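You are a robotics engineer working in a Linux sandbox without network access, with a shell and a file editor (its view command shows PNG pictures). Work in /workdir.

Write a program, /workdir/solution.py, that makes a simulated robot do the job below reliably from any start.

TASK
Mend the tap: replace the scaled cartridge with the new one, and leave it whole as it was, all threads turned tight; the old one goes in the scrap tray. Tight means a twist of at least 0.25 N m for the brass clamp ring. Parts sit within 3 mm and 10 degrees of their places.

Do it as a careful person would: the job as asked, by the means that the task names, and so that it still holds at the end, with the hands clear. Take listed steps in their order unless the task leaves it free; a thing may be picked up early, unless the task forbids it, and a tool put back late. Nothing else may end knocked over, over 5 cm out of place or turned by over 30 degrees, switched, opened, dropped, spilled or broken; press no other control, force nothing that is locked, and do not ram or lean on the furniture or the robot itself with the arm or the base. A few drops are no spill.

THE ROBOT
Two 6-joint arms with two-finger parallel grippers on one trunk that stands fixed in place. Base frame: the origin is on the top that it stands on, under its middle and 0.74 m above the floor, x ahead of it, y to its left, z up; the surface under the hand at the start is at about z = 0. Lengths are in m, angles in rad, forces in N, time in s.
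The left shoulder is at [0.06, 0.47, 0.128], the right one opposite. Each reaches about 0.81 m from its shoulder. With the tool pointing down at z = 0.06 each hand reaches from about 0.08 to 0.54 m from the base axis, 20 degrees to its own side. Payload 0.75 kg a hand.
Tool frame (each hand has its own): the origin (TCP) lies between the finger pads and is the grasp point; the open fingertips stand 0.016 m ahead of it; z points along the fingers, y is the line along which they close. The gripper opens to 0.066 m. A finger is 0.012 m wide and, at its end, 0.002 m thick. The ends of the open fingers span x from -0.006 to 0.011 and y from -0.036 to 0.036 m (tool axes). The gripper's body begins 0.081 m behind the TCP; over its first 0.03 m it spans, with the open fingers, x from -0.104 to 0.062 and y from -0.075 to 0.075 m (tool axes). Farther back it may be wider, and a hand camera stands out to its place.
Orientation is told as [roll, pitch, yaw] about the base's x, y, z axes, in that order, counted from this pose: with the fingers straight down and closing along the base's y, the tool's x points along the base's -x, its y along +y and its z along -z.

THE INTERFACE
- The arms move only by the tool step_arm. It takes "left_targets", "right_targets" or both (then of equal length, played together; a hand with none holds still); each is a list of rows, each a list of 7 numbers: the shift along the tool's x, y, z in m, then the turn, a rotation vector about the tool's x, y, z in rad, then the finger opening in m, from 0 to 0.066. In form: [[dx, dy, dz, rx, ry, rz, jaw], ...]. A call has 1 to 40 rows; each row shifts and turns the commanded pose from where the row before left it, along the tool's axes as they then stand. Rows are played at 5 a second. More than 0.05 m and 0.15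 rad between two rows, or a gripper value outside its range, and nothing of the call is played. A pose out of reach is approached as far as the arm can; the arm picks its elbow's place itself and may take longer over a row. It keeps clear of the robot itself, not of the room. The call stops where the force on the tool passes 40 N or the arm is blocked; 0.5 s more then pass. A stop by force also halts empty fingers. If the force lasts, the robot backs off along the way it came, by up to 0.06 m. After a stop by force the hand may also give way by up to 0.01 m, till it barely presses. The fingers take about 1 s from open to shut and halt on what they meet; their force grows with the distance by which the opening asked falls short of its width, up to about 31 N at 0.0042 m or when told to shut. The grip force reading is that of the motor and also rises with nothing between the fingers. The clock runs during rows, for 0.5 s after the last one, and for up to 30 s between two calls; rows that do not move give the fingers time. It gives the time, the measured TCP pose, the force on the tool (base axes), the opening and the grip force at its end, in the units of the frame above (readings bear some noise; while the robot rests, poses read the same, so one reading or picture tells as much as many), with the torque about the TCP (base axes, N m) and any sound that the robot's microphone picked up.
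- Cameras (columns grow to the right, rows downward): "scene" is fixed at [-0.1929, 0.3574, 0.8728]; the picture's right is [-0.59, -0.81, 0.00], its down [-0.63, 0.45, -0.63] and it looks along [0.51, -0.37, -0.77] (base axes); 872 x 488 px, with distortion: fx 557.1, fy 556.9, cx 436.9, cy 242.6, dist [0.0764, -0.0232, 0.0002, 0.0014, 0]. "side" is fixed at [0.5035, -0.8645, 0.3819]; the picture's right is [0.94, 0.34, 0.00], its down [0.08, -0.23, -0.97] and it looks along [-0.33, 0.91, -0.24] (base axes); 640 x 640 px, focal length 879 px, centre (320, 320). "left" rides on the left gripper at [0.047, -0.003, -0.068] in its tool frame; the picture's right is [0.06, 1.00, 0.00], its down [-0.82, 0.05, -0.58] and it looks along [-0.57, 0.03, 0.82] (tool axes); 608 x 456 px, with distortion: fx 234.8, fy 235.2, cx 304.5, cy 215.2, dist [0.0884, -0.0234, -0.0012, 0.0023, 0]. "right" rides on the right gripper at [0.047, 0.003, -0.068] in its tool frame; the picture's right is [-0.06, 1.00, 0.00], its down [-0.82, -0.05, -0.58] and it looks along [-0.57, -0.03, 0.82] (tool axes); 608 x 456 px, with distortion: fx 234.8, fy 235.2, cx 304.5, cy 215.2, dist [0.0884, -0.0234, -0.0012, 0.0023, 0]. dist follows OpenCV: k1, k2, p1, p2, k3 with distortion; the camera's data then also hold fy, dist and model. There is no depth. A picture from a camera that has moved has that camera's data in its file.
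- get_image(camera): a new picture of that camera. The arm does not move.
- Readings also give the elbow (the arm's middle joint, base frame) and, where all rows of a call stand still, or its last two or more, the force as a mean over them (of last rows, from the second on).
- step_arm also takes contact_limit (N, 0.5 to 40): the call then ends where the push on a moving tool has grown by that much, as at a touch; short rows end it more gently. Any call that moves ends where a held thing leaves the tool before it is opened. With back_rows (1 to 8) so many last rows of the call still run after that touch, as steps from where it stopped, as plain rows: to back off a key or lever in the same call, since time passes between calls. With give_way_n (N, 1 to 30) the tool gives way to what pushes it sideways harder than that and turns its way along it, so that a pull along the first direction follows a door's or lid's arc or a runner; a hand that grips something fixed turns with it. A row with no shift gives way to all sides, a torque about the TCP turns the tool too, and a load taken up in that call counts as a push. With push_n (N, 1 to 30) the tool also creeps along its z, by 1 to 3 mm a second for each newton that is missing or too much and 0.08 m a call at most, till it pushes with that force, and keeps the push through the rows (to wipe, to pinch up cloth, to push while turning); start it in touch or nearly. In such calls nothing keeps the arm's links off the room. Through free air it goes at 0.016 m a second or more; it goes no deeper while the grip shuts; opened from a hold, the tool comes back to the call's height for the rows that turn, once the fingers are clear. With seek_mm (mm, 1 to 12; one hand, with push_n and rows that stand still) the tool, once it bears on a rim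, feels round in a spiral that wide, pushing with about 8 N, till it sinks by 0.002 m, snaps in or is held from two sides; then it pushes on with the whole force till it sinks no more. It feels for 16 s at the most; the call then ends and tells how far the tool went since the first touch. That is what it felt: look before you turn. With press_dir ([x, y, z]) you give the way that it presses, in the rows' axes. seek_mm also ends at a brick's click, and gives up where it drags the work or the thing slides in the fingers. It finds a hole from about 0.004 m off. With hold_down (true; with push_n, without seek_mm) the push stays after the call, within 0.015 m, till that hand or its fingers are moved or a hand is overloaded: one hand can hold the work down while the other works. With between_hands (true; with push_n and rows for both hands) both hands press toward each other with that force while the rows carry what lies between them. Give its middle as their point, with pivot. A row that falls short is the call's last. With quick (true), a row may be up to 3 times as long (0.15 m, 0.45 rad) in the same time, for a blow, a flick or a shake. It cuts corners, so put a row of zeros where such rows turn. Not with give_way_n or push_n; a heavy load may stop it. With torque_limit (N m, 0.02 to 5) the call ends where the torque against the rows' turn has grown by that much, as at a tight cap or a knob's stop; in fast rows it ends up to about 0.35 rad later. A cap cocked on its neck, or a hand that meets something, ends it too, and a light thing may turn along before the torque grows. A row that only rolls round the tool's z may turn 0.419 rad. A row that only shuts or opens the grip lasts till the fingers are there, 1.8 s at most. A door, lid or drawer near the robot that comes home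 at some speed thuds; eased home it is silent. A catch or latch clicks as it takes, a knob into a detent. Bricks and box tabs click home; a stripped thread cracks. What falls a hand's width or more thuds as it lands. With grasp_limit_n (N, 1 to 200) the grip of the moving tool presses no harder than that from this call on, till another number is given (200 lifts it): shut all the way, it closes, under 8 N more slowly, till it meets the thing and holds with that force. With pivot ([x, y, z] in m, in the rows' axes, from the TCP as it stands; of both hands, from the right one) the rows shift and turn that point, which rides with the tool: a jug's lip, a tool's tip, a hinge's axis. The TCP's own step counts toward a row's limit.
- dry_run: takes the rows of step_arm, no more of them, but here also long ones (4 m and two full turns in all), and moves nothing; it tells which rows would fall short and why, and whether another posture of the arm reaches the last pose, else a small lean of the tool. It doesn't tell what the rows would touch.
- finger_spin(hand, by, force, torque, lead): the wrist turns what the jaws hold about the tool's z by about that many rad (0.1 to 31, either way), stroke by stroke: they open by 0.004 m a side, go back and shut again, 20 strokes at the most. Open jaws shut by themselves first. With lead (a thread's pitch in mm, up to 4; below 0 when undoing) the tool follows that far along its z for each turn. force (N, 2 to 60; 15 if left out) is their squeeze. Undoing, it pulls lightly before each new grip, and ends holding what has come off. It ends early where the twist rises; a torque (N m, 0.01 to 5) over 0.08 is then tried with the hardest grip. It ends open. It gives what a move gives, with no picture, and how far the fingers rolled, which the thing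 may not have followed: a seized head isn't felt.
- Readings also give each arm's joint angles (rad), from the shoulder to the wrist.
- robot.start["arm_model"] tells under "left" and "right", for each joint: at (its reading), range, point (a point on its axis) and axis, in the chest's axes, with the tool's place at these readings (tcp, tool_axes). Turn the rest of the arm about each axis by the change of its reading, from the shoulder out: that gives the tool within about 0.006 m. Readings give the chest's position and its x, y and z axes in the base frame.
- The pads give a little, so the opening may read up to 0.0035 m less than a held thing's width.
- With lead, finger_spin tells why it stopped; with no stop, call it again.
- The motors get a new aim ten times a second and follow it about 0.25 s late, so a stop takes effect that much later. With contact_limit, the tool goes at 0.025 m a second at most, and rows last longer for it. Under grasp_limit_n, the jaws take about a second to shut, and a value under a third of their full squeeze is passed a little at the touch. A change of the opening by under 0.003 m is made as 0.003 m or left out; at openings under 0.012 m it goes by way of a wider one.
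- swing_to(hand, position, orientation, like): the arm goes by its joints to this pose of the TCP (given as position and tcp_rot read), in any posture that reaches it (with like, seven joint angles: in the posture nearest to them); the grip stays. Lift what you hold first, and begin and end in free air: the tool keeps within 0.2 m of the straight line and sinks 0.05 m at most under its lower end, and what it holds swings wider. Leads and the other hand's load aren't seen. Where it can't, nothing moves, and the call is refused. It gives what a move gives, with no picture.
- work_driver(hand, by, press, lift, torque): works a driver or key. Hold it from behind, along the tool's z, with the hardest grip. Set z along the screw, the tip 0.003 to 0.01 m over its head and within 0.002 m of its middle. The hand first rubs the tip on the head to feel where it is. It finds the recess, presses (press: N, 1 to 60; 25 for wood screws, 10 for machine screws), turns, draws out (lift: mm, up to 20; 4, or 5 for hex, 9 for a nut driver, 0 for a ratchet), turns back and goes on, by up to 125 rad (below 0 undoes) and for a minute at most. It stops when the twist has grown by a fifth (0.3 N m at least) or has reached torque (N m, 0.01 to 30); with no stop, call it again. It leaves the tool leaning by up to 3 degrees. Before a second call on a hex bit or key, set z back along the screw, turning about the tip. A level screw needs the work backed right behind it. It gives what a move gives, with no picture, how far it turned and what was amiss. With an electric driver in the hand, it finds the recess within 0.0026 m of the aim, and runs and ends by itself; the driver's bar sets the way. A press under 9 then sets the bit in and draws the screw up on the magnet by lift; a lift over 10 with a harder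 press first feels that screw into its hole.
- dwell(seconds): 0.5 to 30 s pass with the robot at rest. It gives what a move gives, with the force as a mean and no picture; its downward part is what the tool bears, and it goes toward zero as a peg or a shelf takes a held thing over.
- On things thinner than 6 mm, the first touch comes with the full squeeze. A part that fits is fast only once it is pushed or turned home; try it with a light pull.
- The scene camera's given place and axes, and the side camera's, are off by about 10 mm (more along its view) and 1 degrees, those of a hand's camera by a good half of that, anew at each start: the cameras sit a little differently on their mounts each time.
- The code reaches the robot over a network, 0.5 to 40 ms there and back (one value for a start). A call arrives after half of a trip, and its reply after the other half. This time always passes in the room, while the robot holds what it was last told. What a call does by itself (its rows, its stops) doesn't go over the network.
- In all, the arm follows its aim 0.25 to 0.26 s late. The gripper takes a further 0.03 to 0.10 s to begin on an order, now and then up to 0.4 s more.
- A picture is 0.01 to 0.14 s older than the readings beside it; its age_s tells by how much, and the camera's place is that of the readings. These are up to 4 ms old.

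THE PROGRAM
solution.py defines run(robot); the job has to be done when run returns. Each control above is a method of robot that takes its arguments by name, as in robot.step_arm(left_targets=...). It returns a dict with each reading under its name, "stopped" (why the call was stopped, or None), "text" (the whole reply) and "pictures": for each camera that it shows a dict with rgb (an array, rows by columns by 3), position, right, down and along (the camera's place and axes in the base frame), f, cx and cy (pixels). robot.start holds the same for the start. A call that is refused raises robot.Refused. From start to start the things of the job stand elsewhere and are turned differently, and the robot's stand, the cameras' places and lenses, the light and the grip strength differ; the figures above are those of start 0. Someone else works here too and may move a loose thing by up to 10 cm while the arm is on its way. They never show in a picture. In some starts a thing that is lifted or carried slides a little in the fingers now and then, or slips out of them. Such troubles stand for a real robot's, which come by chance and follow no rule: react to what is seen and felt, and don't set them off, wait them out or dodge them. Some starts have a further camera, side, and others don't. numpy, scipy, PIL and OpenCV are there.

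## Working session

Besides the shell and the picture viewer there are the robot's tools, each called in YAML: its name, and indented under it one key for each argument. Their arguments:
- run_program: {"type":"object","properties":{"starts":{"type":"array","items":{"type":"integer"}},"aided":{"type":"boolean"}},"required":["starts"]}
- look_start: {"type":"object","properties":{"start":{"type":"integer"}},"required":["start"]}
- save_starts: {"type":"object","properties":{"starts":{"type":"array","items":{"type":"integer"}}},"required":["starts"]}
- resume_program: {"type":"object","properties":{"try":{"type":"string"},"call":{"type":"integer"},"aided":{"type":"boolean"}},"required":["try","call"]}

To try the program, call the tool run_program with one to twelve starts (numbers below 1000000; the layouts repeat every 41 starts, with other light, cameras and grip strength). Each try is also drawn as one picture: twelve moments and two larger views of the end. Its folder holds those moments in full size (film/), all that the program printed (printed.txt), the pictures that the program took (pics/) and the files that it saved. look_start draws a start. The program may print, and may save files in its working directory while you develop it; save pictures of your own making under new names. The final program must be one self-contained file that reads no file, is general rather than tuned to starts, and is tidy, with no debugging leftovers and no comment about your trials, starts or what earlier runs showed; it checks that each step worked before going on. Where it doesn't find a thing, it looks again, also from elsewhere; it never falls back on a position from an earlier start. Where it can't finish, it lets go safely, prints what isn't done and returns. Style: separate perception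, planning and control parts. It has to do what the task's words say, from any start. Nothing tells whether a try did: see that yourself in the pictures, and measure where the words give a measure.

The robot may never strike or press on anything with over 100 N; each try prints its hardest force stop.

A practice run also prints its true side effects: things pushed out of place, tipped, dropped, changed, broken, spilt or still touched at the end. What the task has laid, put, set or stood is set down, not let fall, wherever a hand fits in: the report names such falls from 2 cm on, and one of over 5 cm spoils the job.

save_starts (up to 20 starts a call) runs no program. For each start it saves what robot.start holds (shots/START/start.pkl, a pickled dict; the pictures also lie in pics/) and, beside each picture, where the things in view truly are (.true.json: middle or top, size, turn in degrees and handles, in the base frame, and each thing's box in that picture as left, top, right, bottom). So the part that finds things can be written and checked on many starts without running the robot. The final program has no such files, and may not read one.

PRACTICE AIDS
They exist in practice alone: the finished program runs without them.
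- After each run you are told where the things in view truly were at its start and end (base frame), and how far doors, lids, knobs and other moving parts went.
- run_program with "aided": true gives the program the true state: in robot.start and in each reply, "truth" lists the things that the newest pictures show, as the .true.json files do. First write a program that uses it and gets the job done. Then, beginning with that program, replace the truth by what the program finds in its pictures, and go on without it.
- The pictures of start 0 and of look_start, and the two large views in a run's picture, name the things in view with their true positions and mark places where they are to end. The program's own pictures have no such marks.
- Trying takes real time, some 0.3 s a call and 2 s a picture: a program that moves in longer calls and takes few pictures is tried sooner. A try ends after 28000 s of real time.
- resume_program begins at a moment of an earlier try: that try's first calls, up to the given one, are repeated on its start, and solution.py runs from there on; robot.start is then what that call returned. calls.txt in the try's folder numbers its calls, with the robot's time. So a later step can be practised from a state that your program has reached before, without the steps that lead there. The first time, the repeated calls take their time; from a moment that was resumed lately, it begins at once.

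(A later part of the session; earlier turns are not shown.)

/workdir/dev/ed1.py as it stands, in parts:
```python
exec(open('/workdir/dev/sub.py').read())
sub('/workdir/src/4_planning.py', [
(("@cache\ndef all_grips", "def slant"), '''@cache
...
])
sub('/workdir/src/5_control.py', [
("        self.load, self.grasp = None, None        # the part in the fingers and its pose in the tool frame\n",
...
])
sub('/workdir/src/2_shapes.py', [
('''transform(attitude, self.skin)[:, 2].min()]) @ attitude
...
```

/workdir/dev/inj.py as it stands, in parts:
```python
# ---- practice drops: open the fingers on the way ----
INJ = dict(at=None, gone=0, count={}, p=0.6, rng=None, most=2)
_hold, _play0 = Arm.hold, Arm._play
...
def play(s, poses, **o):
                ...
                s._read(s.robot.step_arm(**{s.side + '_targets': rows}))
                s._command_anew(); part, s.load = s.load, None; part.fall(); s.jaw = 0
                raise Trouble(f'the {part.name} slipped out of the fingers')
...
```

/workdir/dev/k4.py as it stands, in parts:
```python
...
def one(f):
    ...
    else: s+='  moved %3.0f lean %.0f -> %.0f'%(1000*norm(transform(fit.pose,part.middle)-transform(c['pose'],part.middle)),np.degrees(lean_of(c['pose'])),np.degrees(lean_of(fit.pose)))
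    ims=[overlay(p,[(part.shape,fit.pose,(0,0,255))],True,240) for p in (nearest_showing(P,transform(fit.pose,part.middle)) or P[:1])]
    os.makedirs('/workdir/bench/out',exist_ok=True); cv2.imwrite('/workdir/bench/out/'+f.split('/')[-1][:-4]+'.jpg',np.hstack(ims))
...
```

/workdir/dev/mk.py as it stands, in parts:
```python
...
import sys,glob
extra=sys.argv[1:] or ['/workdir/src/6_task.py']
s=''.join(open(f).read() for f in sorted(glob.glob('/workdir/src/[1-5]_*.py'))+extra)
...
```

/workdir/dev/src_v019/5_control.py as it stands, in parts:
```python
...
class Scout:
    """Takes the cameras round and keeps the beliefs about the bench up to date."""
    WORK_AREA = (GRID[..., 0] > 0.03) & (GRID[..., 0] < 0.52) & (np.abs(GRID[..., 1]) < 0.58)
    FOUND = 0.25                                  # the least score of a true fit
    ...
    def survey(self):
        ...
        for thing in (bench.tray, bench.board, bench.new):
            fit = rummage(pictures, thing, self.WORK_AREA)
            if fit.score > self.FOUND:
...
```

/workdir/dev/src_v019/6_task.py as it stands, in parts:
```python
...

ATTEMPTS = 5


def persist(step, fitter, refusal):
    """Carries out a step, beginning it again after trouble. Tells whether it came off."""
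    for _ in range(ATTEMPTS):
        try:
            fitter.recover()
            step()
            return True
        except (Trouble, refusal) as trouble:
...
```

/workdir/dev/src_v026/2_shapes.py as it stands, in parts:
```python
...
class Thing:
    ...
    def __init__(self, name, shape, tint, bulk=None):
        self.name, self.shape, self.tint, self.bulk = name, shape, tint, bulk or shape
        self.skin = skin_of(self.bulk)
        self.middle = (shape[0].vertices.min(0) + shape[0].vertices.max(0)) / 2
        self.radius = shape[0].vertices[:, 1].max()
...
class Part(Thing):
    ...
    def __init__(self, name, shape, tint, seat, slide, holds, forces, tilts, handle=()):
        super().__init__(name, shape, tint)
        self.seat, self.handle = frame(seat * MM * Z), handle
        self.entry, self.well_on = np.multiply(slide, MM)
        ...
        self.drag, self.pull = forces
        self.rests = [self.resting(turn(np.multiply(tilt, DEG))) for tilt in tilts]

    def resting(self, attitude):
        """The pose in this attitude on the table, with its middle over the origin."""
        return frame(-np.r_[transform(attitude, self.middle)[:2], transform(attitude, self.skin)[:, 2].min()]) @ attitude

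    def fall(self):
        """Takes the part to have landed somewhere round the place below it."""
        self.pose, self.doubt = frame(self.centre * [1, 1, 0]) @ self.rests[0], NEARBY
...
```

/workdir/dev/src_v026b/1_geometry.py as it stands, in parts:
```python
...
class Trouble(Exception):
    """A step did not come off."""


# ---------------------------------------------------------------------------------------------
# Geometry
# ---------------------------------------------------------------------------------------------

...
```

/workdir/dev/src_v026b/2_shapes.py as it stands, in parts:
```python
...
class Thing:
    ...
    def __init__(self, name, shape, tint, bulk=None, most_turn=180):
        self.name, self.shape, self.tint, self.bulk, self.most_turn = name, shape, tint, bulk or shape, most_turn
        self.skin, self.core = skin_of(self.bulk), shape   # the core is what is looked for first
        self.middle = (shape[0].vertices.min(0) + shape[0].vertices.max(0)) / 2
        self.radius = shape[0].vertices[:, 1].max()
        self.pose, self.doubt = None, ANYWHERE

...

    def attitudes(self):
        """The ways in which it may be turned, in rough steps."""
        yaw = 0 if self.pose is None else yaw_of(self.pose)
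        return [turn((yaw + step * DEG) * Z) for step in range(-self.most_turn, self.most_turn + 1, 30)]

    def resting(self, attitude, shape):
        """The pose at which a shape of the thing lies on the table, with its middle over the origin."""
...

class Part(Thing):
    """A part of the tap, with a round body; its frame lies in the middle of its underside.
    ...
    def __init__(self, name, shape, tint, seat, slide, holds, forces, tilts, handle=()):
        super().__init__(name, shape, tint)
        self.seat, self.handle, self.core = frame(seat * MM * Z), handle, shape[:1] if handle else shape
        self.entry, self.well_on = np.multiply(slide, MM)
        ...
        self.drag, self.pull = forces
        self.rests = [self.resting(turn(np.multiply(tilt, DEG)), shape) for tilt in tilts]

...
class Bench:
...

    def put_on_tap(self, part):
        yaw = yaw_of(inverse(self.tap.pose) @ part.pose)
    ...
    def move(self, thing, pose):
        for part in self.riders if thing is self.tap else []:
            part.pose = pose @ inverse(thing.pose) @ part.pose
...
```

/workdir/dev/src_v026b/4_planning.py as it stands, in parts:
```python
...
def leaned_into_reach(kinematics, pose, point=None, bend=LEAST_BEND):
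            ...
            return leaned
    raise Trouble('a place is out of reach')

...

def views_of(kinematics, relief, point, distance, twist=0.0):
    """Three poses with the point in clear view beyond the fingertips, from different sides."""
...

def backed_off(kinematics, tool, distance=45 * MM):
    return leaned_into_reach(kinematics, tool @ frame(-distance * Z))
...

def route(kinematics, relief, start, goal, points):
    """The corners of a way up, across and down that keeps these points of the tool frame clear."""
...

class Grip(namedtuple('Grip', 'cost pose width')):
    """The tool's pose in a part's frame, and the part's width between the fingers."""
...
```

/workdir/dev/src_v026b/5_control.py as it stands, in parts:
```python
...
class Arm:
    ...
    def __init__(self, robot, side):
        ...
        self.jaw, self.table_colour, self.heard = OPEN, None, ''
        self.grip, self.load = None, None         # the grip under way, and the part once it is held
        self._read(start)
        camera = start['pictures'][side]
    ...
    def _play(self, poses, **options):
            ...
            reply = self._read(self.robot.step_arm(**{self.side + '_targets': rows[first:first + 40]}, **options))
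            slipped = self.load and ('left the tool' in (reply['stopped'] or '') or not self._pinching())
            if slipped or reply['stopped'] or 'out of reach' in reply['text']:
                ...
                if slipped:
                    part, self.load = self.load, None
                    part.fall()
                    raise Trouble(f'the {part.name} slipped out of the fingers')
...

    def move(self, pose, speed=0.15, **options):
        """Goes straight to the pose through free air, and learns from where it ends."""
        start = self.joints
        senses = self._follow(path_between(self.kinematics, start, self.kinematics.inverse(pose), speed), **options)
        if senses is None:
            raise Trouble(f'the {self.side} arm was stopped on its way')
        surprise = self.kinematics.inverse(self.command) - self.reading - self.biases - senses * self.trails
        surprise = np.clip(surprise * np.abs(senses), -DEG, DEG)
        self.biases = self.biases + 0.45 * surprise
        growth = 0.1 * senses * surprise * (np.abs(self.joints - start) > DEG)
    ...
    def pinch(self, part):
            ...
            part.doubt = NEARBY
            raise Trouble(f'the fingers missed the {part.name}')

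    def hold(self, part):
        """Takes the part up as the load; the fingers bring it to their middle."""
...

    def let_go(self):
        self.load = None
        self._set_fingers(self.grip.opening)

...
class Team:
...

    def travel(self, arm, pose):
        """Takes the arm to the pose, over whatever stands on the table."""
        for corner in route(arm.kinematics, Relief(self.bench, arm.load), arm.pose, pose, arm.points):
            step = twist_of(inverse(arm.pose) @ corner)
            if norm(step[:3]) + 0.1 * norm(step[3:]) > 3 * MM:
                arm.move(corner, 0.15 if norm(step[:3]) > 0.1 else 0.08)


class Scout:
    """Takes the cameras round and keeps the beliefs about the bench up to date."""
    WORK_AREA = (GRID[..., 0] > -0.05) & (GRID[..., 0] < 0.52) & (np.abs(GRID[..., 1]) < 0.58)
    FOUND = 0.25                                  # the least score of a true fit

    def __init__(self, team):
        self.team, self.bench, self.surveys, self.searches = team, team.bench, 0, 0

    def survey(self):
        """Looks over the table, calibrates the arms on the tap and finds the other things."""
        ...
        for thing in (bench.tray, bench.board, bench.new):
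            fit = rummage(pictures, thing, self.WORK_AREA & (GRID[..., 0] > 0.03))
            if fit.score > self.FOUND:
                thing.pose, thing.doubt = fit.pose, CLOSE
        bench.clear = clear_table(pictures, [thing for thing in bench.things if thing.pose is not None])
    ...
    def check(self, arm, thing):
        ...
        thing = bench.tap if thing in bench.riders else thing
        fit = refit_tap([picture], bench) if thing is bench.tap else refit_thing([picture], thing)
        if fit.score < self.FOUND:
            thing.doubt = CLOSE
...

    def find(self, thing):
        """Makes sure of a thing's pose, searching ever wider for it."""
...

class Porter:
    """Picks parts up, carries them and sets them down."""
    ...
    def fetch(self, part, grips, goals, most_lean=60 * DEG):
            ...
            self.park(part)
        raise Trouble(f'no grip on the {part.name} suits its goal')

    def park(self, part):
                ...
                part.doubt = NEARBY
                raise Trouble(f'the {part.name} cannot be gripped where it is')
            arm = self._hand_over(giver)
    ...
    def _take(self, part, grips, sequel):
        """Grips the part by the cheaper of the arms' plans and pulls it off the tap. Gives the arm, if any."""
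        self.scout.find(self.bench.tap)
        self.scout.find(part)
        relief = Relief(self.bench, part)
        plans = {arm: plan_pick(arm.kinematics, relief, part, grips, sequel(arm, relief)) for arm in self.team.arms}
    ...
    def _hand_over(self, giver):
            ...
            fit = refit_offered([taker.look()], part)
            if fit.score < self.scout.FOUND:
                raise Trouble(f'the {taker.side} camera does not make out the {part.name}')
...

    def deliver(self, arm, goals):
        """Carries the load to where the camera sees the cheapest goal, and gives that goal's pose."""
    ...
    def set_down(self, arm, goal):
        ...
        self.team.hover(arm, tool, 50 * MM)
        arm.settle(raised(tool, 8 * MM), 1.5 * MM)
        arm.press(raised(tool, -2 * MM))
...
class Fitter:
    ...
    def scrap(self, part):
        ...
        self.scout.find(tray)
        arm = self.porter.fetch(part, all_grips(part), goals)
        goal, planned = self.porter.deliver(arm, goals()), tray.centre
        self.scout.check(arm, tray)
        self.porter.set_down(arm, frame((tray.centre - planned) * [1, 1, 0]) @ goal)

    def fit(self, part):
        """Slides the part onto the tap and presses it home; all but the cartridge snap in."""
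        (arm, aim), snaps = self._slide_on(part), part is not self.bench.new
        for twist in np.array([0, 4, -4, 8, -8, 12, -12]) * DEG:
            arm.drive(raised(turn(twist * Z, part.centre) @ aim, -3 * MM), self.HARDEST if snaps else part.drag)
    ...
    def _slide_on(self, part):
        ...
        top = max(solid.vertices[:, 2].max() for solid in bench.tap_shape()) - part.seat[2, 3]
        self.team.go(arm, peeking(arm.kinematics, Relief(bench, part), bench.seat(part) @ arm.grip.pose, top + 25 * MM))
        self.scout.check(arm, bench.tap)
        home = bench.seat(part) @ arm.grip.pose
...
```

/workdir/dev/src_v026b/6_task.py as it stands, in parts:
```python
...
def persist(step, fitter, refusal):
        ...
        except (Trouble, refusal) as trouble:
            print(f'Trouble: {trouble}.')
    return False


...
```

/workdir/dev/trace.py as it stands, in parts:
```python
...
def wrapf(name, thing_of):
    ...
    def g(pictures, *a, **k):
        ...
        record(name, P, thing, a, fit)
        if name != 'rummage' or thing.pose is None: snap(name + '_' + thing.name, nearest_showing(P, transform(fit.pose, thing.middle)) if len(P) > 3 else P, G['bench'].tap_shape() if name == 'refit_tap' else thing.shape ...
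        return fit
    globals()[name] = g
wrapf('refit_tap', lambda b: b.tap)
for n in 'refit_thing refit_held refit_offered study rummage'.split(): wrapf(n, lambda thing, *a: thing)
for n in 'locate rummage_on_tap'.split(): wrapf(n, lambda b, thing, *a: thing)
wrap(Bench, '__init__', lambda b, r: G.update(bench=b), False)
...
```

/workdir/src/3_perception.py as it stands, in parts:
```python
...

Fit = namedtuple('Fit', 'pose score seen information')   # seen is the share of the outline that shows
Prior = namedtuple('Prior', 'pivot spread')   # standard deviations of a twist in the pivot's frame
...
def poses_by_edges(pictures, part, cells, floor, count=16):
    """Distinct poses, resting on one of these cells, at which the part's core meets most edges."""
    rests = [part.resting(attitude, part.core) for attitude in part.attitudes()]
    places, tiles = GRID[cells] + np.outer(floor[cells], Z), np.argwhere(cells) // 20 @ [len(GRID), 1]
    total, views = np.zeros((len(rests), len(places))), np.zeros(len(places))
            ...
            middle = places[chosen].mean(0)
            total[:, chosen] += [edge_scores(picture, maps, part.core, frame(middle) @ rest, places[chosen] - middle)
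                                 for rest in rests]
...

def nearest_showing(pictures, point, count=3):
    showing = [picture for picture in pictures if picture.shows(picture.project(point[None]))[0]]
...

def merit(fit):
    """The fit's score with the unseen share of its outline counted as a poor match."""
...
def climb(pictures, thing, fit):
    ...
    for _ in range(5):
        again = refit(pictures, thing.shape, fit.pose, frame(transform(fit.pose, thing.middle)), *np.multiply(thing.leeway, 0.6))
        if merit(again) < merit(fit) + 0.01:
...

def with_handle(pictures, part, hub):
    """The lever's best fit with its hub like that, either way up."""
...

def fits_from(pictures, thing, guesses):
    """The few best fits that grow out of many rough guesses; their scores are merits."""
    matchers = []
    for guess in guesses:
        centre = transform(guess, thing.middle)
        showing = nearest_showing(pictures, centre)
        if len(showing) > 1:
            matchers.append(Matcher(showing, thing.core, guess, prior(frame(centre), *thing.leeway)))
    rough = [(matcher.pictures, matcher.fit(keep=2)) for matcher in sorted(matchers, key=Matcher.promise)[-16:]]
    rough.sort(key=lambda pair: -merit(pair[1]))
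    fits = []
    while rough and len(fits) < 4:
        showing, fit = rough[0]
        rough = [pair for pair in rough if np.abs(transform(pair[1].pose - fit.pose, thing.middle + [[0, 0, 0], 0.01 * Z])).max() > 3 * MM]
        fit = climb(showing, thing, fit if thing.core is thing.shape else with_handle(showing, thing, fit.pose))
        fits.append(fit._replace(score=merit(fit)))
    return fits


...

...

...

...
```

View /workdir/pics/sheet.jpg

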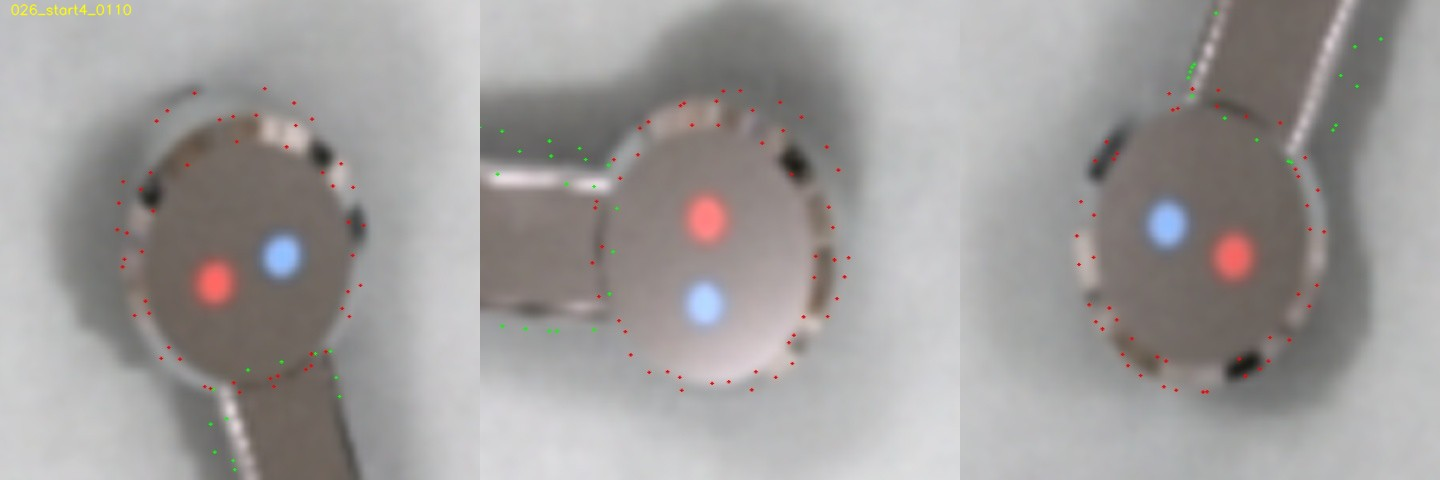

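```bash
cd /workdir && cat > /tmp/e.py <<'EOF'
exec(open('/workdir/dev/sub.py').read())
sub('/workdir/src/2_shapes.py', [
("        self.skin, self.core = skin_of(self.bulk), shape   # the core is what is looked for first\n", "        self.skin = skin_of(self.bulk)\n"),
("        self.radius = shape[0].vertices[:, 1].max()\n", "        self.radius, self.heart = shape[0].vertices[:, 1].max(), (self.skin.min(0) + self.skin.max(0)) / 2\n"),
(('    def resting(', 'class Part'), '''    def resting(self, attitude):
        """The pose at which it lies on the table in this attitude, with its main body over the origin."""
        return frame(-np.r_[transform(attitude, self.middle)[:2], transform(attitude, self.skin)[:, 2].min()]) @ attitude


'''),
("self.seat, self.handle, self.core = frame(seat * MM * Z), handle, shape[:1] if handle else shape", "self.seat, self.handle = frame(seat * MM * Z), handle"),
("self.resting(turn(np.multiply(tilt, DEG)), shape)", "self.resting(turn(np.multiply(tilt, DEG)))"),
("""    def attitudes(self):
        return [turn(rotation(heading""", """    def attitudes(self):
        if self.handle:
            return [turn(yaw * DEG * Z) @ frame(axes=rest[:3, :3]) for rest in self.rests for yaw in range(0, 360, 9)]
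        return [turn(rotation(heading"""),
])
sub('/workdir/src/3_perception.py', [
("at which the part's core meets most edges", "at which the part's outline meets most edges"),
("    rests = [part.resting(attitude, part.core) for attitude in part.attitudes()]\n", "    rests = [part.resting(attitude) for attitude in part.attitudes()]\n"),
("np.argwhere(cells) // 20", "np.argwhere(cells) // 30"),
("edge_scores(picture, maps, part.core, frame", "edge_scores(picture, maps, part.shape, frame"),
(("def with_handle", "def rummage("), '''def fits_from(pictures, thing, guesses):
    """The few best fits that grow out of many rough guesses; their scores are merits."""
    matchers = []
    for guess in guesses:
        heart = transform(guess, thing.heart)
        showing = nearest_showing(pictures, heart)
        if len(showing) > 1:
            matchers.append(Matcher(showing, thing.shape, guess, prior(frame(heart), *thing.leeway)))
    rough = [(matcher.pictures, matcher.fit(keep=2)) for matcher in sorted(matchers, key=Matcher.promise)[-16:]]
    rough.sort(key=lambda pair: -merit(pair[1]))
    fits = []
    while rough and len(fits) < 4:
        showing, fit = rough[0]
        rough = [pair for pair in rough if np.abs(transform(pair[1].pose - fit.pose, thing.middle + [[0, 0, 0], 0.01 * Z])).max() > 3 * MM]
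        fit = climb(showing, thing, fit)
        fits.append(fit._replace(score=merit(fit)))
    return fits


'''),
("frame(transform(fit.pose, thing.middle)), *np.multiply(thing.leeway, 0.6))", "frame(transform(fit.pose, thing.heart)), *np.multiply(thing.leeway, 0.6))"),
("thing.resting(attitude, thing.bulk) for", "thing.resting(attitude) for"),
])
EOF
python /tmp/e.py && time timeout 570 python dev/k4.py 024_start0_01 026_start4_01[12] 026_start5 026_start9 026_start1_01[12]  2>&1 | cut -c1-150
```

```text
024_start0_0102        lever     wide   3 old 0.28 new 0.38  err old  10  -62 new   7   17 tilt 157 26s
024_start0_0114        lever     close  3 old 0.23 new 0.53  err old   9  -65 new   3    0 tilt 157 14s
024_start0_0121        lever     wide   3 old 0.27 new 0.55  err old  45  -71 new   3   -1 tilt 157 26s
024_start0_0132        lever     close  3 old 0.28 new 0.51  err old   8   17 new   4   -1 tilt 157 15s
026_start4_0110        lever     wide   3 old 0.63 new 0.63  err old   4    2 new   4    1 tilt 10 25s
026_start4_0122        lever     close  3 old 0.48 new 0.47  err old   2    2 new   3    3 tilt 10 15s
026_start5_0104        lever     wide   3 old 0.31 new 0.44  err old  28  -88 new   4   -7 tilt 180 20s
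026_start5_0116        lever     close  3 old 0.21 new 0.40  err old  64  -92 new   4   -2 tilt 180 13s
026_start5_0124        lever     wide   3 old 0.34 new 0.46  err old  30  -97 new   4   -4 tilt 180 19s
026_start5_0135        lever     close  3 old 0.19 new 0.47  err old  19  -87 new   4   -1 tilt 180 14s
026_start5_0144        lever     wide   3 old 0.33 new 0.45  err old 305 -174 new   4   -6 tilt 180 18s
026_start5_0153        lever     close  3 old 0.00 new 0.22  err old 337 -180 new 312  -74 tilt 180 16s
026_start9_0107        lever     wide   3 old 0.32 new 0.44  err old  68   -6 new   6   -3 tilt 180 23s
026_start9_0119        lever     close  3 old 0.25 new 0.25  err old  66   -7 new  66   -6 tilt 180 16s
026_start9_0128        lever     wide   3 old 0.30 new 0.53  err old  70   -2 new   5   -1 tilt 180 24s
026_start9_0139        lever     close  3 old 0.24 new 0.29  err old  69   -7 new  12  -53 tilt 180 19s
026_start9_0147        lever     wide   3 old 0.55 new 0.49  err old   5   -1 new   4   -2 tilt 180 25s
026_start1_0111        lever     wide   3 old 0.65 new 0.64  err old   4    4 new   4    4 tilt 0 24s
026_start1_0123        lever     close  3 old 0.49 new 0.49  err old   4    4 new   4    4 tilt 0 14s
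real	3m12.830s
user	6m2.043s
sys	0m5.206s
```

```bash
cd /workdir && cat > /tmp/e.py <<'EOF'
exec(open('/workdir/dev/sub.py').read())
sub('/workdir/src/1_geometry.py', [
('''    """A step did not come off."""
''', '''    """A step did not come off."""


class NoWay(Trouble):
    """No motion can be planned that does what is wanted."""
'''),
])
sub('/workdir/src/2_shapes.py', [
("    def put_on_tap(self, part):", '''    def is_in_tray(self, part):
        return np.all(np.abs(transform(inverse(self.tray.pose), part.centre)) < TRAY[0].vertices.max(0))

    def put_on_tap(self, part):'''),
])
sub('/workdir/src/3_perception.py', [
(("def lug_angle", "def study"), '''def blueness(picture, pixels):
    red, _, blue = np.moveaxis(sample(picture.colours, pixels), -1, 0)
    return np.clip(4 * (blue - red) / (blue + red + 1e-6), 0, 1)


def is_blue(pictures, part, pose):
    """Whether the part's body looks blue, which tells the two cartridges apart."""
    body = transform(pose, 0.85 * part.shape[0].vertices + 0.15 * part.middle)
    return np.mean([blueness(picture, picture.project(body)) for picture in pictures]) > 0.4


def lug_angle(pictures, part, pose):
    """The turn about its axis that brings the lug onto the blue bump in a cartridge's silhouette."""
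    angles = np.arange(0, 360, 4) * DEG
    probes = np.array([[(19.5 * np.cos(a), 19.5 * np.sin(a), z) for z in range(21, 36, 2)] for a in angles]) * MM
    evidence = 0
    for picture in pictures:
        seen = refit([picture], part.shape[:2], pose, pose @ frame(part.middle), (1.5, 1.5, 1), (1, 1, 0.1), 2 * MM).pose
        pixels = picture.project(transform(seen, probes))
        evidence += np.mean(picture.without(part.shape[:3], seen, 0).shows(pixels) * (blueness(picture, pixels) - 0.5), 1)
    return angles[np.argmax(sum(np.roll(evidence, shift) for shift in range(-2, 3)))]


'''),
(("def study(", None), '''def refit_part(pictures, part, guess):
    """The exact pose of a part, with the new cartridge's lug."""
    fit = refit(pictures, part.shape, guess, guess @ frame(part.middle), (4, 4, 4), (5, 5, 4), 5 * MM)
    if part.tint is BLUE:
        pose = fit.pose @ turn(lug_angle(pictures, part, fit.pose) * Z)
        fit = refit(pictures, part.shape, pose, pose @ frame(part.middle), (1, 1, 1), (1, 1, 6), 2 * MM)
    if lean_of(fit.pose) < 3 * DEG:
        return fit._replace(pose=levelled(fit.pose, part.middle, fit.pose[2, 3]))
    return fit


def study(pictures, bench, thing):
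    """The exact pose of a thing that lies roughly where it is believed to, from close pictures taken round it."""
    if thing not in bench.parts:
        rough = best_of(fits_from(pictures, thing, [thing.pose]))
        return refit_in_place(pictures, bench, thing, rough.pose) if rough.score > FOUND else rough
    rough = locate(pictures, bench, thing, norm((GRID - thing.centre)[..., :2]) < (0.12 if thing.handle else 0.03))
    if rough.score < FOUND or (thing is bench.old and is_blue(pictures, thing, rough.pose)):
        return best_of([])
    return refit_part(pictures, thing, rough.pose)
'''),
(("def refit_tap(", "def refit_offered"), '''def refit_in_place(pictures, bench, thing, pose):
    """A thing that lies in this pose, though it may have shifted a little; the tap with the parts on it."""
    if thing is not bench.tap:
        return refit(pictures, thing.shape, pose, frame(transform(pose, thing.middle)), (3, 3, 1), (0.7, 0.7, 2))
    shape = bench.tap_shape()
    top = (max(solid.vertices[:, 2].max() for solid in shape) - 10 * MM) * Z
    guess = levelled(pose, top)
    return refit(pictures, shape, guess, guess @ frame(top), (2.5, 2.5, 1), (0.4, 0.4, 1.5))


'''),
("Fit = namedtuple('Fit'", "FOUND = 0.25                                      # the least score of a true fit\n\nFit = namedtuple('Fit'"),
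])
sub('/workdir/src/4_planning.py', [
("raise Trouble('a place is out of reach')", "raise NoWay('a place is out of reach')"),
(("def views_of(", "def backed_off"), '''def views_of(kinematics, relief, point, distance, twist):
    """Poses with the point in clear view beyond the fingertips, from five sides."""
    leans = np.array([0, 20, -20, 40, -40]) * DEG
    ways = sorted(product(np.arange(0, 0.2, 0.015), leans, leans), key=lambda way: way[0] + 0.15 * np.hypot(*way[1:]))
    for roll in np.arange(-2, 3) * 70 * DEG + twist:
        for extra, lean, sideways in ways:
            pose = hand_pose(kinematics, point, lean, roll, sideways, in_tool=(0.01, 0, distance + extra))
            pose = leaned_into_reach(kinematics, pose, point)
            if in_reach(kinematics, pose) and relief.gap(kinematics, pose, hand_skin(OPEN), wide=True) > 0.015:
                yield pose
                break


'''),
(("def route(", "class Grip"), '''# How the hand travels: its speed, how far it stays above the table and above things, and its
# rise in a row. A load is carried slowly and no higher than it has to be.
Gait = namedtuple('Gait', 'speed height margin climb')
EMPTY, LADEN = Gait(0.12, LOW_TRAVEL, 12 * MM, 0), Gait(0.06, 0, 18 * MM, 12 * MM)


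def route(kinematics, relief, start, goal, points, gait):
    """Poses, a row apart, from above the start to above the goal, that keep these points of the tool frame clear."""
    def lack(pose):
        return max(gait.height - transform(pose, points)[:, 2].min(),
                   gait.margin - relief.gap(kinematics, pose, points, wide=True))

    low, high = sorted([start[2, 3], goal[2, 3]])
    ends = [kinematics.inverse(raised(pose, low - pose[2, 3])) for pose in (start, goal)]
    track = list(map(kinematics.forward, [ends[0], *path_between(kinematics, *ends, gait.speed)]))
    rows = np.arange(len(track))
    slopes = gait.climb * np.maximum(np.abs(rows - rows[:, None]) - 1, 0)
    for detour in np.outer((0, 0.05, 0.1), np.sin(np.pi * rows / rows[-1])):
        needs = np.r_[start[2, 3], np.zeros(len(rows) - 2), goal[2, 3]]
        with suppress(NoWay):
            while needs.max() < high + 0.32:
                heights = np.max(needs - slopes, 1)
                way = [leaned_into_reach(kinematics, frame((ahead, 0, height - pose[2, 3])) @ pose)
                       for pose, ahead, height in zip(track, detour, heights)]
                lacks = np.array(list(map(lack, way)))
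                if lacks.max() <= 0:
                    return way
                needs = np.where(lacks > 0, heights + lacks + 2 * MM, needs)
    raise NoWay('there is no clear way')


'''),
])
sub('/workdir/src/5_control.py', [
("        self.grip, self.load = None, None         # the grip under way, and the part once it is held\n",
 "        self.grip = None                          # the grip under way\n        self.pinched, self.load = None, None      # the part between the fingers, and the part once it is carried\n"),
("slipped = self.load and (", "slipped = self.pinched and ("),
("part, self.load = self.load, None\n                    part.fall()", "part, self.pinched, self.load = self.pinched, None, None\n                    part.fall()"),
(("    def move(self, pose, speed", "        if senses is None"), '''    def move(self, pose, speed=0.15, **options):
        """Goes straight to the pose through free air."""
        self.trace(path_between(self.kinematics, self.joints, self.kinematics.inverse(pose), speed), **options)

    def trace(self, path, **options):
        """Follows a path of joint angles through free air, and learns from where it ends."""
        start = self.joints
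        senses = self._follow(path, **options)
'''),
("""            raise Trouble(f'the fingers missed the {part.name}')
""", """            raise Trouble(f'the fingers missed the {part.name}')
        self.pinched = part
"""),
("    def let_go(self):\n        self.load = None\n", "    def let_go(self):\n        self.pinched = self.load = None\n"),
(("    def travel(self", "class Scout"), '''    def travel(self, arm, pose):
        """Takes the arm to the pose, over whatever stands on the table."""
        def away(goal):
            step = twist_of(inverse(arm.pose) @ goal)
            return norm(step[:3]) + 0.1 * norm(step[3:]) > 3 * MM

        gait = LADEN if arm.load else EMPTY
        first, *way = route(arm.kinematics, Relief(self.bench, arm.load), arm.pose, pose, arm.points, gait)
        if away(first):
            arm.move(first, gait.speed)
        if away(way[-1]):
            arm.trace(list(map(arm.kinematics.inverse, way)))
        if away(pose):
            arm.move(pose, min(gait.speed, 0.08))


'''),
("    FOUND = 0.25                                  # the least score of a true fit\n", ""),
("            if fit.score > self.FOUND:\n                thing.pose, thing.doubt", "            if fit.score > FOUND:\n                thing.pose, thing.doubt"),
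("""        fit = refit_tap([picture], bench) if thing is bench.tap else refit_thing([picture], thing)
        if fit.score < self.FOUND:""", """        fit = refit_in_place([picture], bench, thing, thing.pose)
        if fit.score < FOUND:"""),
(("    def find(self, thing)", "class Porter"), '''    def distrust_tap(self):
        """Has the tap looked at again before it is next used."""
        self.bench.tap.doubt = max(self.bench.tap.doubt, CLOSE)

    def find(self, thing):
        """Makes sure of a thing's pose, searching ever wider for it. A part is found after the tap."""
        bench, last, untried = self.bench, thing.pose, self.WORK_AREA
        bench.riders = [part for part in bench.riders if not part.doubt]
        if thing in bench.parts:
            self.find(bench.tap)
        if thing.doubt == CLOSE:
            self._study(thing)
        for reach, fringe in ((NEARBY, 0), (NEARBY, 25 * MM), (FAR, 0), (ANYWHERE, 25 * MM), (ANYWHERE, 0.2)):
            if 0 < thing.doubt <= reach and self._search(thing, reach, untried & (depth_in(~bench.clear) <= fringe)):
                self._study(thing)
                if thing.doubt:
                    untried = untried & (norm((GRID - thing.centre)[..., :2]) > 12 * MM)
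                    bench.move(thing, last)
        if thing.doubt:
            raise Trouble(f'the {thing.name} is not to be found')

    def _look_round(self, point, distance):
        """Pictures of a point from several sides, by the nearer arm and, if need be, the other one."""
        nearest, pictures = self.team.nearest(point), []
        self.searches += 1
        for arm in (nearest, self.team.other(nearest)):
            arm.jaw = OPEN
            with suppress(NoWay):
                for pose in views_of(arm.kinematics, Relief(self.bench), point, distance, (0, 0.35, -0.35)[self.searches % 3]):
                    with suppress(NoWay):
                        self.team.go(arm, pose)
                        pictures.append(arm.look())
            if len(pictures) > 2:
                break
        return pictures

    def _search(self, thing, reach, region):
        """Looks for a thing from high up, and tells whether something like it shows."""
        if reach == ANYWHERE:
            pictures = [arm.picture(shot) for arm, shots in self._look_over_table().items() for shot in shots]
        else:
            place = thing.centre * [1, 1, 0]
            pictures, region = self._look_round(place, 0.2 + 0.4 * reach), region & (norm(GRID - place) < reach + 0.08)
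        fit = locate(pictures, self.bench, thing, region) if pictures else best_of([])
        if fit.score > FOUND:
            self.bench.move(thing, fit.pose)
        return fit.score > FOUND

    def _study(self, thing):
        """Looks at a thing from close by; that ends the doubt about it or else adds to it."""
        bench = self.bench
        pictures = self._look_round(transform(thing.pose, thing.heart), 0.05 + 0.6 * np.ptp(thing.skin[:, :2], axis=0).max())
        fit = study(pictures, bench, thing) if pictures else best_of([])
        if fit.score < FOUND:
            thing.doubt = max(thing.doubt, NEARBY)
            return
        bench.move(thing, fit.pose)
        thing.doubt = 0
        bench.clear |= widened(footprint(transform(thing.pose, thing.skin)), 25 * MM) > 0
        if thing in bench.parts and bench.is_on_tap(thing):
            bench.put_on_tap(thing)


'''),
("        raise Trouble(f'no grip on the {part.name} suits its goal')", "        raise NoWay(f'no grip on the {part.name} suits its goal')"),
("raise Trouble(f'the {part.name} cannot be gripped where it is')", "raise NoWay(f'the {part.name} cannot be gripped where it is')"),
("        self.scout.find(self.bench.tap)\n        self.scout.find(part)\n", "        self.scout.find(part)\n"),
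("if fit.score < self.scout.FOUND:", "if fit.score < FOUND:"),
(("    def deliver(self", "        arm.settle(raised(tool, 8"), '''    def choose_goal(self, arm, goals):
        """The pose of the cheapest goal for the load."""
        goal = plan_delivery(arm.kinematics, Relief(self.bench, arm.load), arm.grip, goals).pose
        if goal is None:
            raise NoWay(f'there is no place to put the {arm.load.name}')
        return goal

    def peek(self, arm, goal, height):
        """Carries the load to where the camera sees the place of its goal."""
        self.team.go(arm, peeking(arm.kinematics, Relief(self.bench, arm.load), goal @ arm.grip.pose, height))

    def put_aside(self, arm):
        part = arm.load
        goal = self.choose_goal(arm, self._parking(arm, Relief(self.bench, part), part, part.rests))
        self.team.go(arm, raised(goal @ arm.grip.pose, 25 * MM))
        self.scout.look_past_load(arm)
        self.set_down(arm, goal)

    def set_down(self, arm, goal):
        part, tool = arm.load, goal @ arm.grip.pose
        self.team.hover(arm, tool, 22 * MM)
'''),
("""        arm = self.porter.fetch(part, all_grips(part), goals)
        goal, planned = self.porter.deliver(arm, goals()), tray.centre
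""", """        try:
            arm = self.porter.fetch(part, all_grips(part), goals)
        except NoWay:
            if self.bench.is_in_tray(part):
                return
            raise
        goal, planned = self.porter.choose_goal(arm, goals()), tray.centre
        self.porter.peek(arm, goal, 70 * MM)
"""),
("        self.team.go(arm, peeking(arm.kinematics, Relief(bench, part), bench.seat(part) @ arm.grip.pose, top + 25 * MM))\n", "        self.porter.peek(arm, bench.seat(part), top + 25 * MM)\n"),
])
sub('/workdir/src/6_task.py', [
("            print(f'Trouble: {trouble}.')\n", "            print(f'Trouble: {trouble}.')\n            fitter.scout.distrust_tap()\n"),
])
sub('/workdir/src/2_shapes.py', [
("        for part in self.riders if thing is self.tap else []:", "        for part in self.riders if thing is self.tap else []:"),
])
sub('/workdir/dev/trace.py', [
("wrapf('refit_tap', lambda b: b.tap)\nfor n in 'refit_thing refit_held refit_offered study rummage'.split()", "for n in 'refit_held refit_offered rummage rummage_on_table'.split()"),
("for n in 'locate rummage_on_tap'.split()", "for n in 'locate rummage_on_tap study refit_in_place'.split()"),
("if name != 'rummage' or thing.pose is None:", "if not name.startswith('rummage') or thing.pose is None:"),
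("if name == 'refit_tap' else", "if thing.name == 'tap' else"),
])
sub('/workdir/dev/inj.py', [("part, s.load = s.load, None;", "part, s.load, s.pinched = s.load, None, None;")])
EOF
python /tmp/e.py && sed -i 's/refit_tap\\|refit_thing/refit_in_place/' dev/rec.sh && dev/b.sh && python -m pyflakes solution.py 2>/dev/null | head; grep -n "refit_tap\|refit_thing\|self.FOUND\|deliver(" src/*
```

```text
2227 lines
```

```bash
cd /workdir && cat > /tmp/e.py <<'EOF'
exec(open('/workdir/dev/sub.py').read())
sub('/workdir/src/3_perception.py', [
("    rough = locate(pictures, bench, thing, norm((GRID - thing.centre)[..., :2]) < (0.12 if thing.handle else 0.03))\n",
 "    rough = locate(pictures, bench, thing, norm((GRID - thing.centre)[..., :2]) < 0.03 + 0.09 * bool(thing.handle) * bench.clear)\n"),
])
sub('/workdir/src/5_control.py', [
("bench, last, untried = self.bench, thing.pose, self.WORK_AREA", "bench, last, untried = self.bench, thing.pose, True"),
("    WORK_AREA = (GRID[..., 0] > -0.05) & ", "    WORK_AREA = (GRID[..., 0] > 0.03) & "),
("self.WORK_AREA & (GRID[..., 0] > 0.03))", "self.WORK_AREA)"),
])
s=open('/workdir/dev/inj.py').read()
s=s.replace("p=0.6, rng=None, most=2","p=0.5, rng=None, most=1")
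s+='''
ATTEMPTS = 5
_find = Scout.find
def find(s, thing):
    try: _find(s, thing)
    except Trouble as t:
        if 'not to be found' in str(t): raise RuntimeError(str(t))
        raise
Scout.find = find
'''
open('/workdir/dev/inj.py','w').write(s)
EOF
python /tmp/e.py; cat > dev/k10.py <<'EOF'
"""survey rummage on recorded runs: old vs new"""
import os; os.environ['OMP_NUM_THREADS']=os.environ['OPENBLAS_NUM_THREADS']='1'
exec(open('/workdir/dev/off.py').read()); exec(open('/workdir/dev/cases.py').read()); cv2.setNumThreads(1)
from multiprocessing import Pool
def one(run):
    L=pickle.load(open(f'{run}/log.pkl','rb')); out=[]
    for c in pickle.load(open(f'{run}/cases.pkl','rb'))[:3]:
        B=bench_of(c); P=pictures_of(c,L); th=B.by[c['thing']]; t0=time.process_time(); f=rummage(P,th,Scout.WORK_AREA)
        out.append('%s %.2f->%.2f d %.0f/%.0f %.0fs'%(th.name[-5:],c['score'],f.score,1000*norm(transform(f.pose,th.middle)-transform(c['pose'],th.middle)),np.degrees(lean_of(inverse(f.pose)@c['pose'])),time.process_time()-t0))
    return run[-12:]+' '+' | '.join(out)
with Pool(2) as pool:
    for s in pool.imap(one,[f for p in sys.argv[1:] for f in sorted(glob.glob('/workdir/runs/'+p+'*')) if os.path.exists(f+'/cases.pkl')]): print(s,flush=True)
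EOF
timeout 500 python dev/k10.py 024 025 026
```

```text
s/024_start0  tray 0.55->0.56 d 0/0 4s | board 0.51->0.44 d 1/0 3s | ridge 0.53->0.42 d 0/1 11s
/024_start16  tray 0.50->0.50 d 0/0 4s | board 0.50->0.47 d 1/0 4s | ridge 0.32->0.33 d 2/1 10s
/024_start26  tray 0.57->0.56 d 0/0 4s | board 0.42->0.29 d 0/0 3s | ridge 0.39->0.44 d 2/1 12s
s/024_start3  tray 0.44->0.47 d 0/0 4s | board 0.60->0.65 d 0/0 4s | ridge 0.40->0.40 d 1/1 11s
s/025_start0  tray 0.52->0.53 d 0/0 4s | board 0.54->0.44 d 1/0 3s | ridge 0.53->0.46 d 0/0 12s
/025_start12  tray 0.46->0.44 d 0/0 4s | board 0.44->0.36 d 2/0 3s | ridge 0.44->0.36 d 2/177 10s
/025_start16  tray 0.46->0.43 d 5/0 3s | board 0.52->0.44 d 0/0 3s | ridge 0.41->0.32 d 26/177 10s
/025_start26  tray 0.48->0.49 d 0/0 4s | board 0.44->0.31 d 0/0 3s | ridge 0.41->0.42 d 1/1 12s
s/026_start1  tray 0.46->0.47 d 0/0 4s | board 0.40->0.35 d 0/0 3s | ridge 0.56->0.55 d 0/1 11s
s/026_start2  tray 0.30->0.30 d 2/0 4s | board 0.44->0.34 d 1/0 3s | ridge 0.48->0.42 d 0/1 11s
s/026_start4  tray 0.52->0.48 d 0/0 3s | board 0.63->0.67 d 0/0 3s | ridge 0.45->0.44 d 1/1 9s
s/026_start5  tray 0.50->0.44 d 0/0 4s | board 0.42->0.38 d 1/0 3s | ridge 0.35->0.41 d 2/1 9s
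s/026_start7  tray 0.36->0.26 d 3/0 4s | board 0.58->0.65 d 0/0 3s | ridge 0.40->0.41 d 2/1 11s
s/026_start9  tray 0.40->0.40 d 0/0 3s | board 0.63->0.68 d 0/0 3s | ridge 0.50->0.54 d 0/0 10s
```

```bash
cd /workdir && cat > /tmp/e.py <<'EOF'
exec(open('/workdir/dev/sub.py').read())
sub('/workdir/src/3_perception.py', [
(("def nearest_showing", "def merit"), '''def best_views(pictures, points, count=3):
    """The pictures that show most of these points, from closest by."""
    shares = {picture: picture.shows(picture.project(points)).mean() for picture in pictures}
    showing = [picture for picture in pictures if shares[picture] > 0.3]
    return sorted(showing, key=lambda picture: norm(picture.eye - points.mean(0)) / shares[picture]**2)[:count]


'''),
("""        heart = transform(guess, thing.heart)
        showing = nearest_showing(pictures, heart)
        if len(showing) > 1:
            matchers.append(Matcher(showing, thing.shape, guess, prior(frame(heart), *thing.leeway)))
""", """        showing = best_views(pictures, transform(guess, thing.skin[::len(thing.skin) // 60]))
        if len(showing) > 1:
            matchers.append(Matcher(showing, thing.shape, guess, prior(frame(transform(guess, thing.heart)), *thing.leeway)))
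"""),
("""    rests = [thing.resting(attitude) for attitude in thing.attitudes()]
    return best_of(fits_from(pictures, thing, [frame(place) @ rest for rest in rests
                                               for place in places_by_colour(pictures, thing, region)]))
""", """    places, rests = places_by_colour(pictures, thing, region), map(thing.resting, thing.attitudes())
    return best_of(fits_from(pictures, thing, [frame(place) @ rest for place, rest in product(places, rests)]))
"""),
])
sub('/workdir/dev/trace.py', [("nearest_showing(P, transform(fit.pose, thing.middle))", "best_views(P, transform(fit.pose, thing.skin[::9]))")])
sub('/workdir/dev/k4.py', [("nearest_showing(P,transform(fit.pose,part.middle))", "best_views(P,transform(fit.pose,part.skin[::9]))")])
EOF
python /tmp/e.py; timeout 500 python dev/k10.py 024 025 026
```

```text
s/024_start0  tray 0.55->0.46 d 2/0 2s | board 0.51->0.59 d 1/0 2s | ridge 0.53->0.52 d 2/3 3s
/024_start16  tray 0.50->0.37 d 1/0 2s | board 0.50->0.43 d 5/1 2s | ridge 0.32->0.33 d 2/1 4s
/024_start26  tray 0.57->0.38 d 0/0 2s | board 0.42->0.47 d 4/0 2s | ridge 0.39->0.43 d 2/1 4s
s/024_start3  tray 0.44->0.41 d 0/0 2s | board 0.60->0.65 d 0/0 2s | ridge 0.40->0.40 d 1/1 3s
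s/025_start0  tray 0.52->0.49 d 2/0 2s | board 0.54->0.62 d 1/0 2s | ridge 0.53->0.52 d 2/2 4s
/025_start12  tray 0.46->0.39 d 0/0 2s | board 0.44->0.46 d 0/0 2s | ridge 0.44->0.43 d 1/3 4s
/025_start16  tray 0.46->0.35 d 0/0 2s | board 0.52->0.53 d 1/0 2s | ridge 0.41->0.35 d 1/1 4s
/025_start26  tray 0.48->0.41 d 1/0 2s | board 0.44->0.48 d 4/0 2s | ridge 0.41->0.42 d 1/1 4s
s/026_start1  tray 0.46->0.39 d 2/0 2s | board 0.40->0.50 d 1/0 2s | ridge 0.56->0.55 d 0/1 4s
s/026_start2  tray 0.30->0.42 d 2/0 2s | board 0.44->0.49 d 1/0 2s | ridge 0.48->0.56 d 6/175 4s
s/026_start4  tray 0.52->0.50 d 3/0 2s | board 0.63->0.67 d 0/0 2s | ridge 0.45->0.44 d 1/1 4s
s/026_start5  tray 0.50->0.64 d 1/0 2s | board 0.42->0.47 d 2/0 2s | ridge 0.35->0.41 d 2/1 4s
s/026_start7  tray 0.36->0.43 d 3/0 2s | board 0.58->0.65 d 1/0 2s | ridge 0.40->0.44 d 1/1 4s
s/026_start9  tray 0.40->0.32 d 6/0 2s | board 0.63->0.68 d 0/0 1s | ridge 0.50->0.54 d 1/1 4s
```

```bash
cd /workdir && cat > /tmp/e.py <<'EOF'
exec(open('/workdir/dev/sub.py').read())
sub('/workdir/src/3_perception.py', [
("""        fits.append(fit._replace(score=merit(fit)))
""", """        sunk = max(-transform(fit.pose, thing.skin)[:, 2].min() - 4 * MM, 0)
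        fits.append(fit._replace(score=merit(fit) - 10 * sunk))
"""),
("their scores are merits.", "one that dips into the table scores less."),
("""        gap = np.min(points[:, 2] - floor[cells_of(points)]), points[:, 2].min()
        return fit._replace(score=fit.score - 10 * max(gap[0] - 4 * MM, -gap[1] - 4 * MM, 0))
""", """        return fit._replace(score=fit.score - 10 * max(np.min(points[:, 2] - floor[cells_of(points)]) - 4 * MM, 0))
"""),
])
EOF
python /tmp/e.py; timeout 500 python dev/k10.py 026_start2 025; dev/b.sh dev/inj.py
```

```text
s/026_start2  tray 0.30->0.42 d 2/0 2s | board 0.44->0.49 d 1/0 2s | ridge 0.48->0.49 d 3/3 3s
s/025_start0  tray 0.52->0.49 d 2/0 2s | board 0.54->0.62 d 1/0 2s | ridge 0.53->0.52 d 2/2 4s
/025_start12  tray 0.46->0.39 d 0/0 2s | board 0.44->0.46 d 0/0 2s | ridge 0.44->0.43 d 1/3 4s
/025_start16  tray 0.46->0.35 d 0/0 2s | board 0.52->0.53 d 1/0 2s | ridge 0.41->0.35 d 1/1 4s
/025_start26  tray 0.48->0.41 d 1/0 2s | board 0.44->0.48 d 4/0 2s | ridge 0.41->0.42 d 1/1 4s
2264 lines
```

```bash
cd /workdir && cat > dev/brk.py <<'EOF'

# ---- practice: measure the twist that it takes to undo the tightened ring ----
_fit_ring = Fitter.fit_ring
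def fit_ring(s):
    _fit_ring(s)
    if G.get('measured'): return
    G['measured'] = True
    arm = s._reach_ring(0); arm.pinch(s.bench.ring); M = []
    for _ in range(24):
        arm.roll(1.5 * DEG); M.append((round(float(np.degrees(arm.rolled)), 1), arm.twist))
    say('BREAKAWAY', M); arm.withdraw()
    _fit_ring(s)
Fitter.fit_ring = fit_ring
EOF
dev/b.sh dev/inj.py dev/brk.py
```

```text
2277 lines
```

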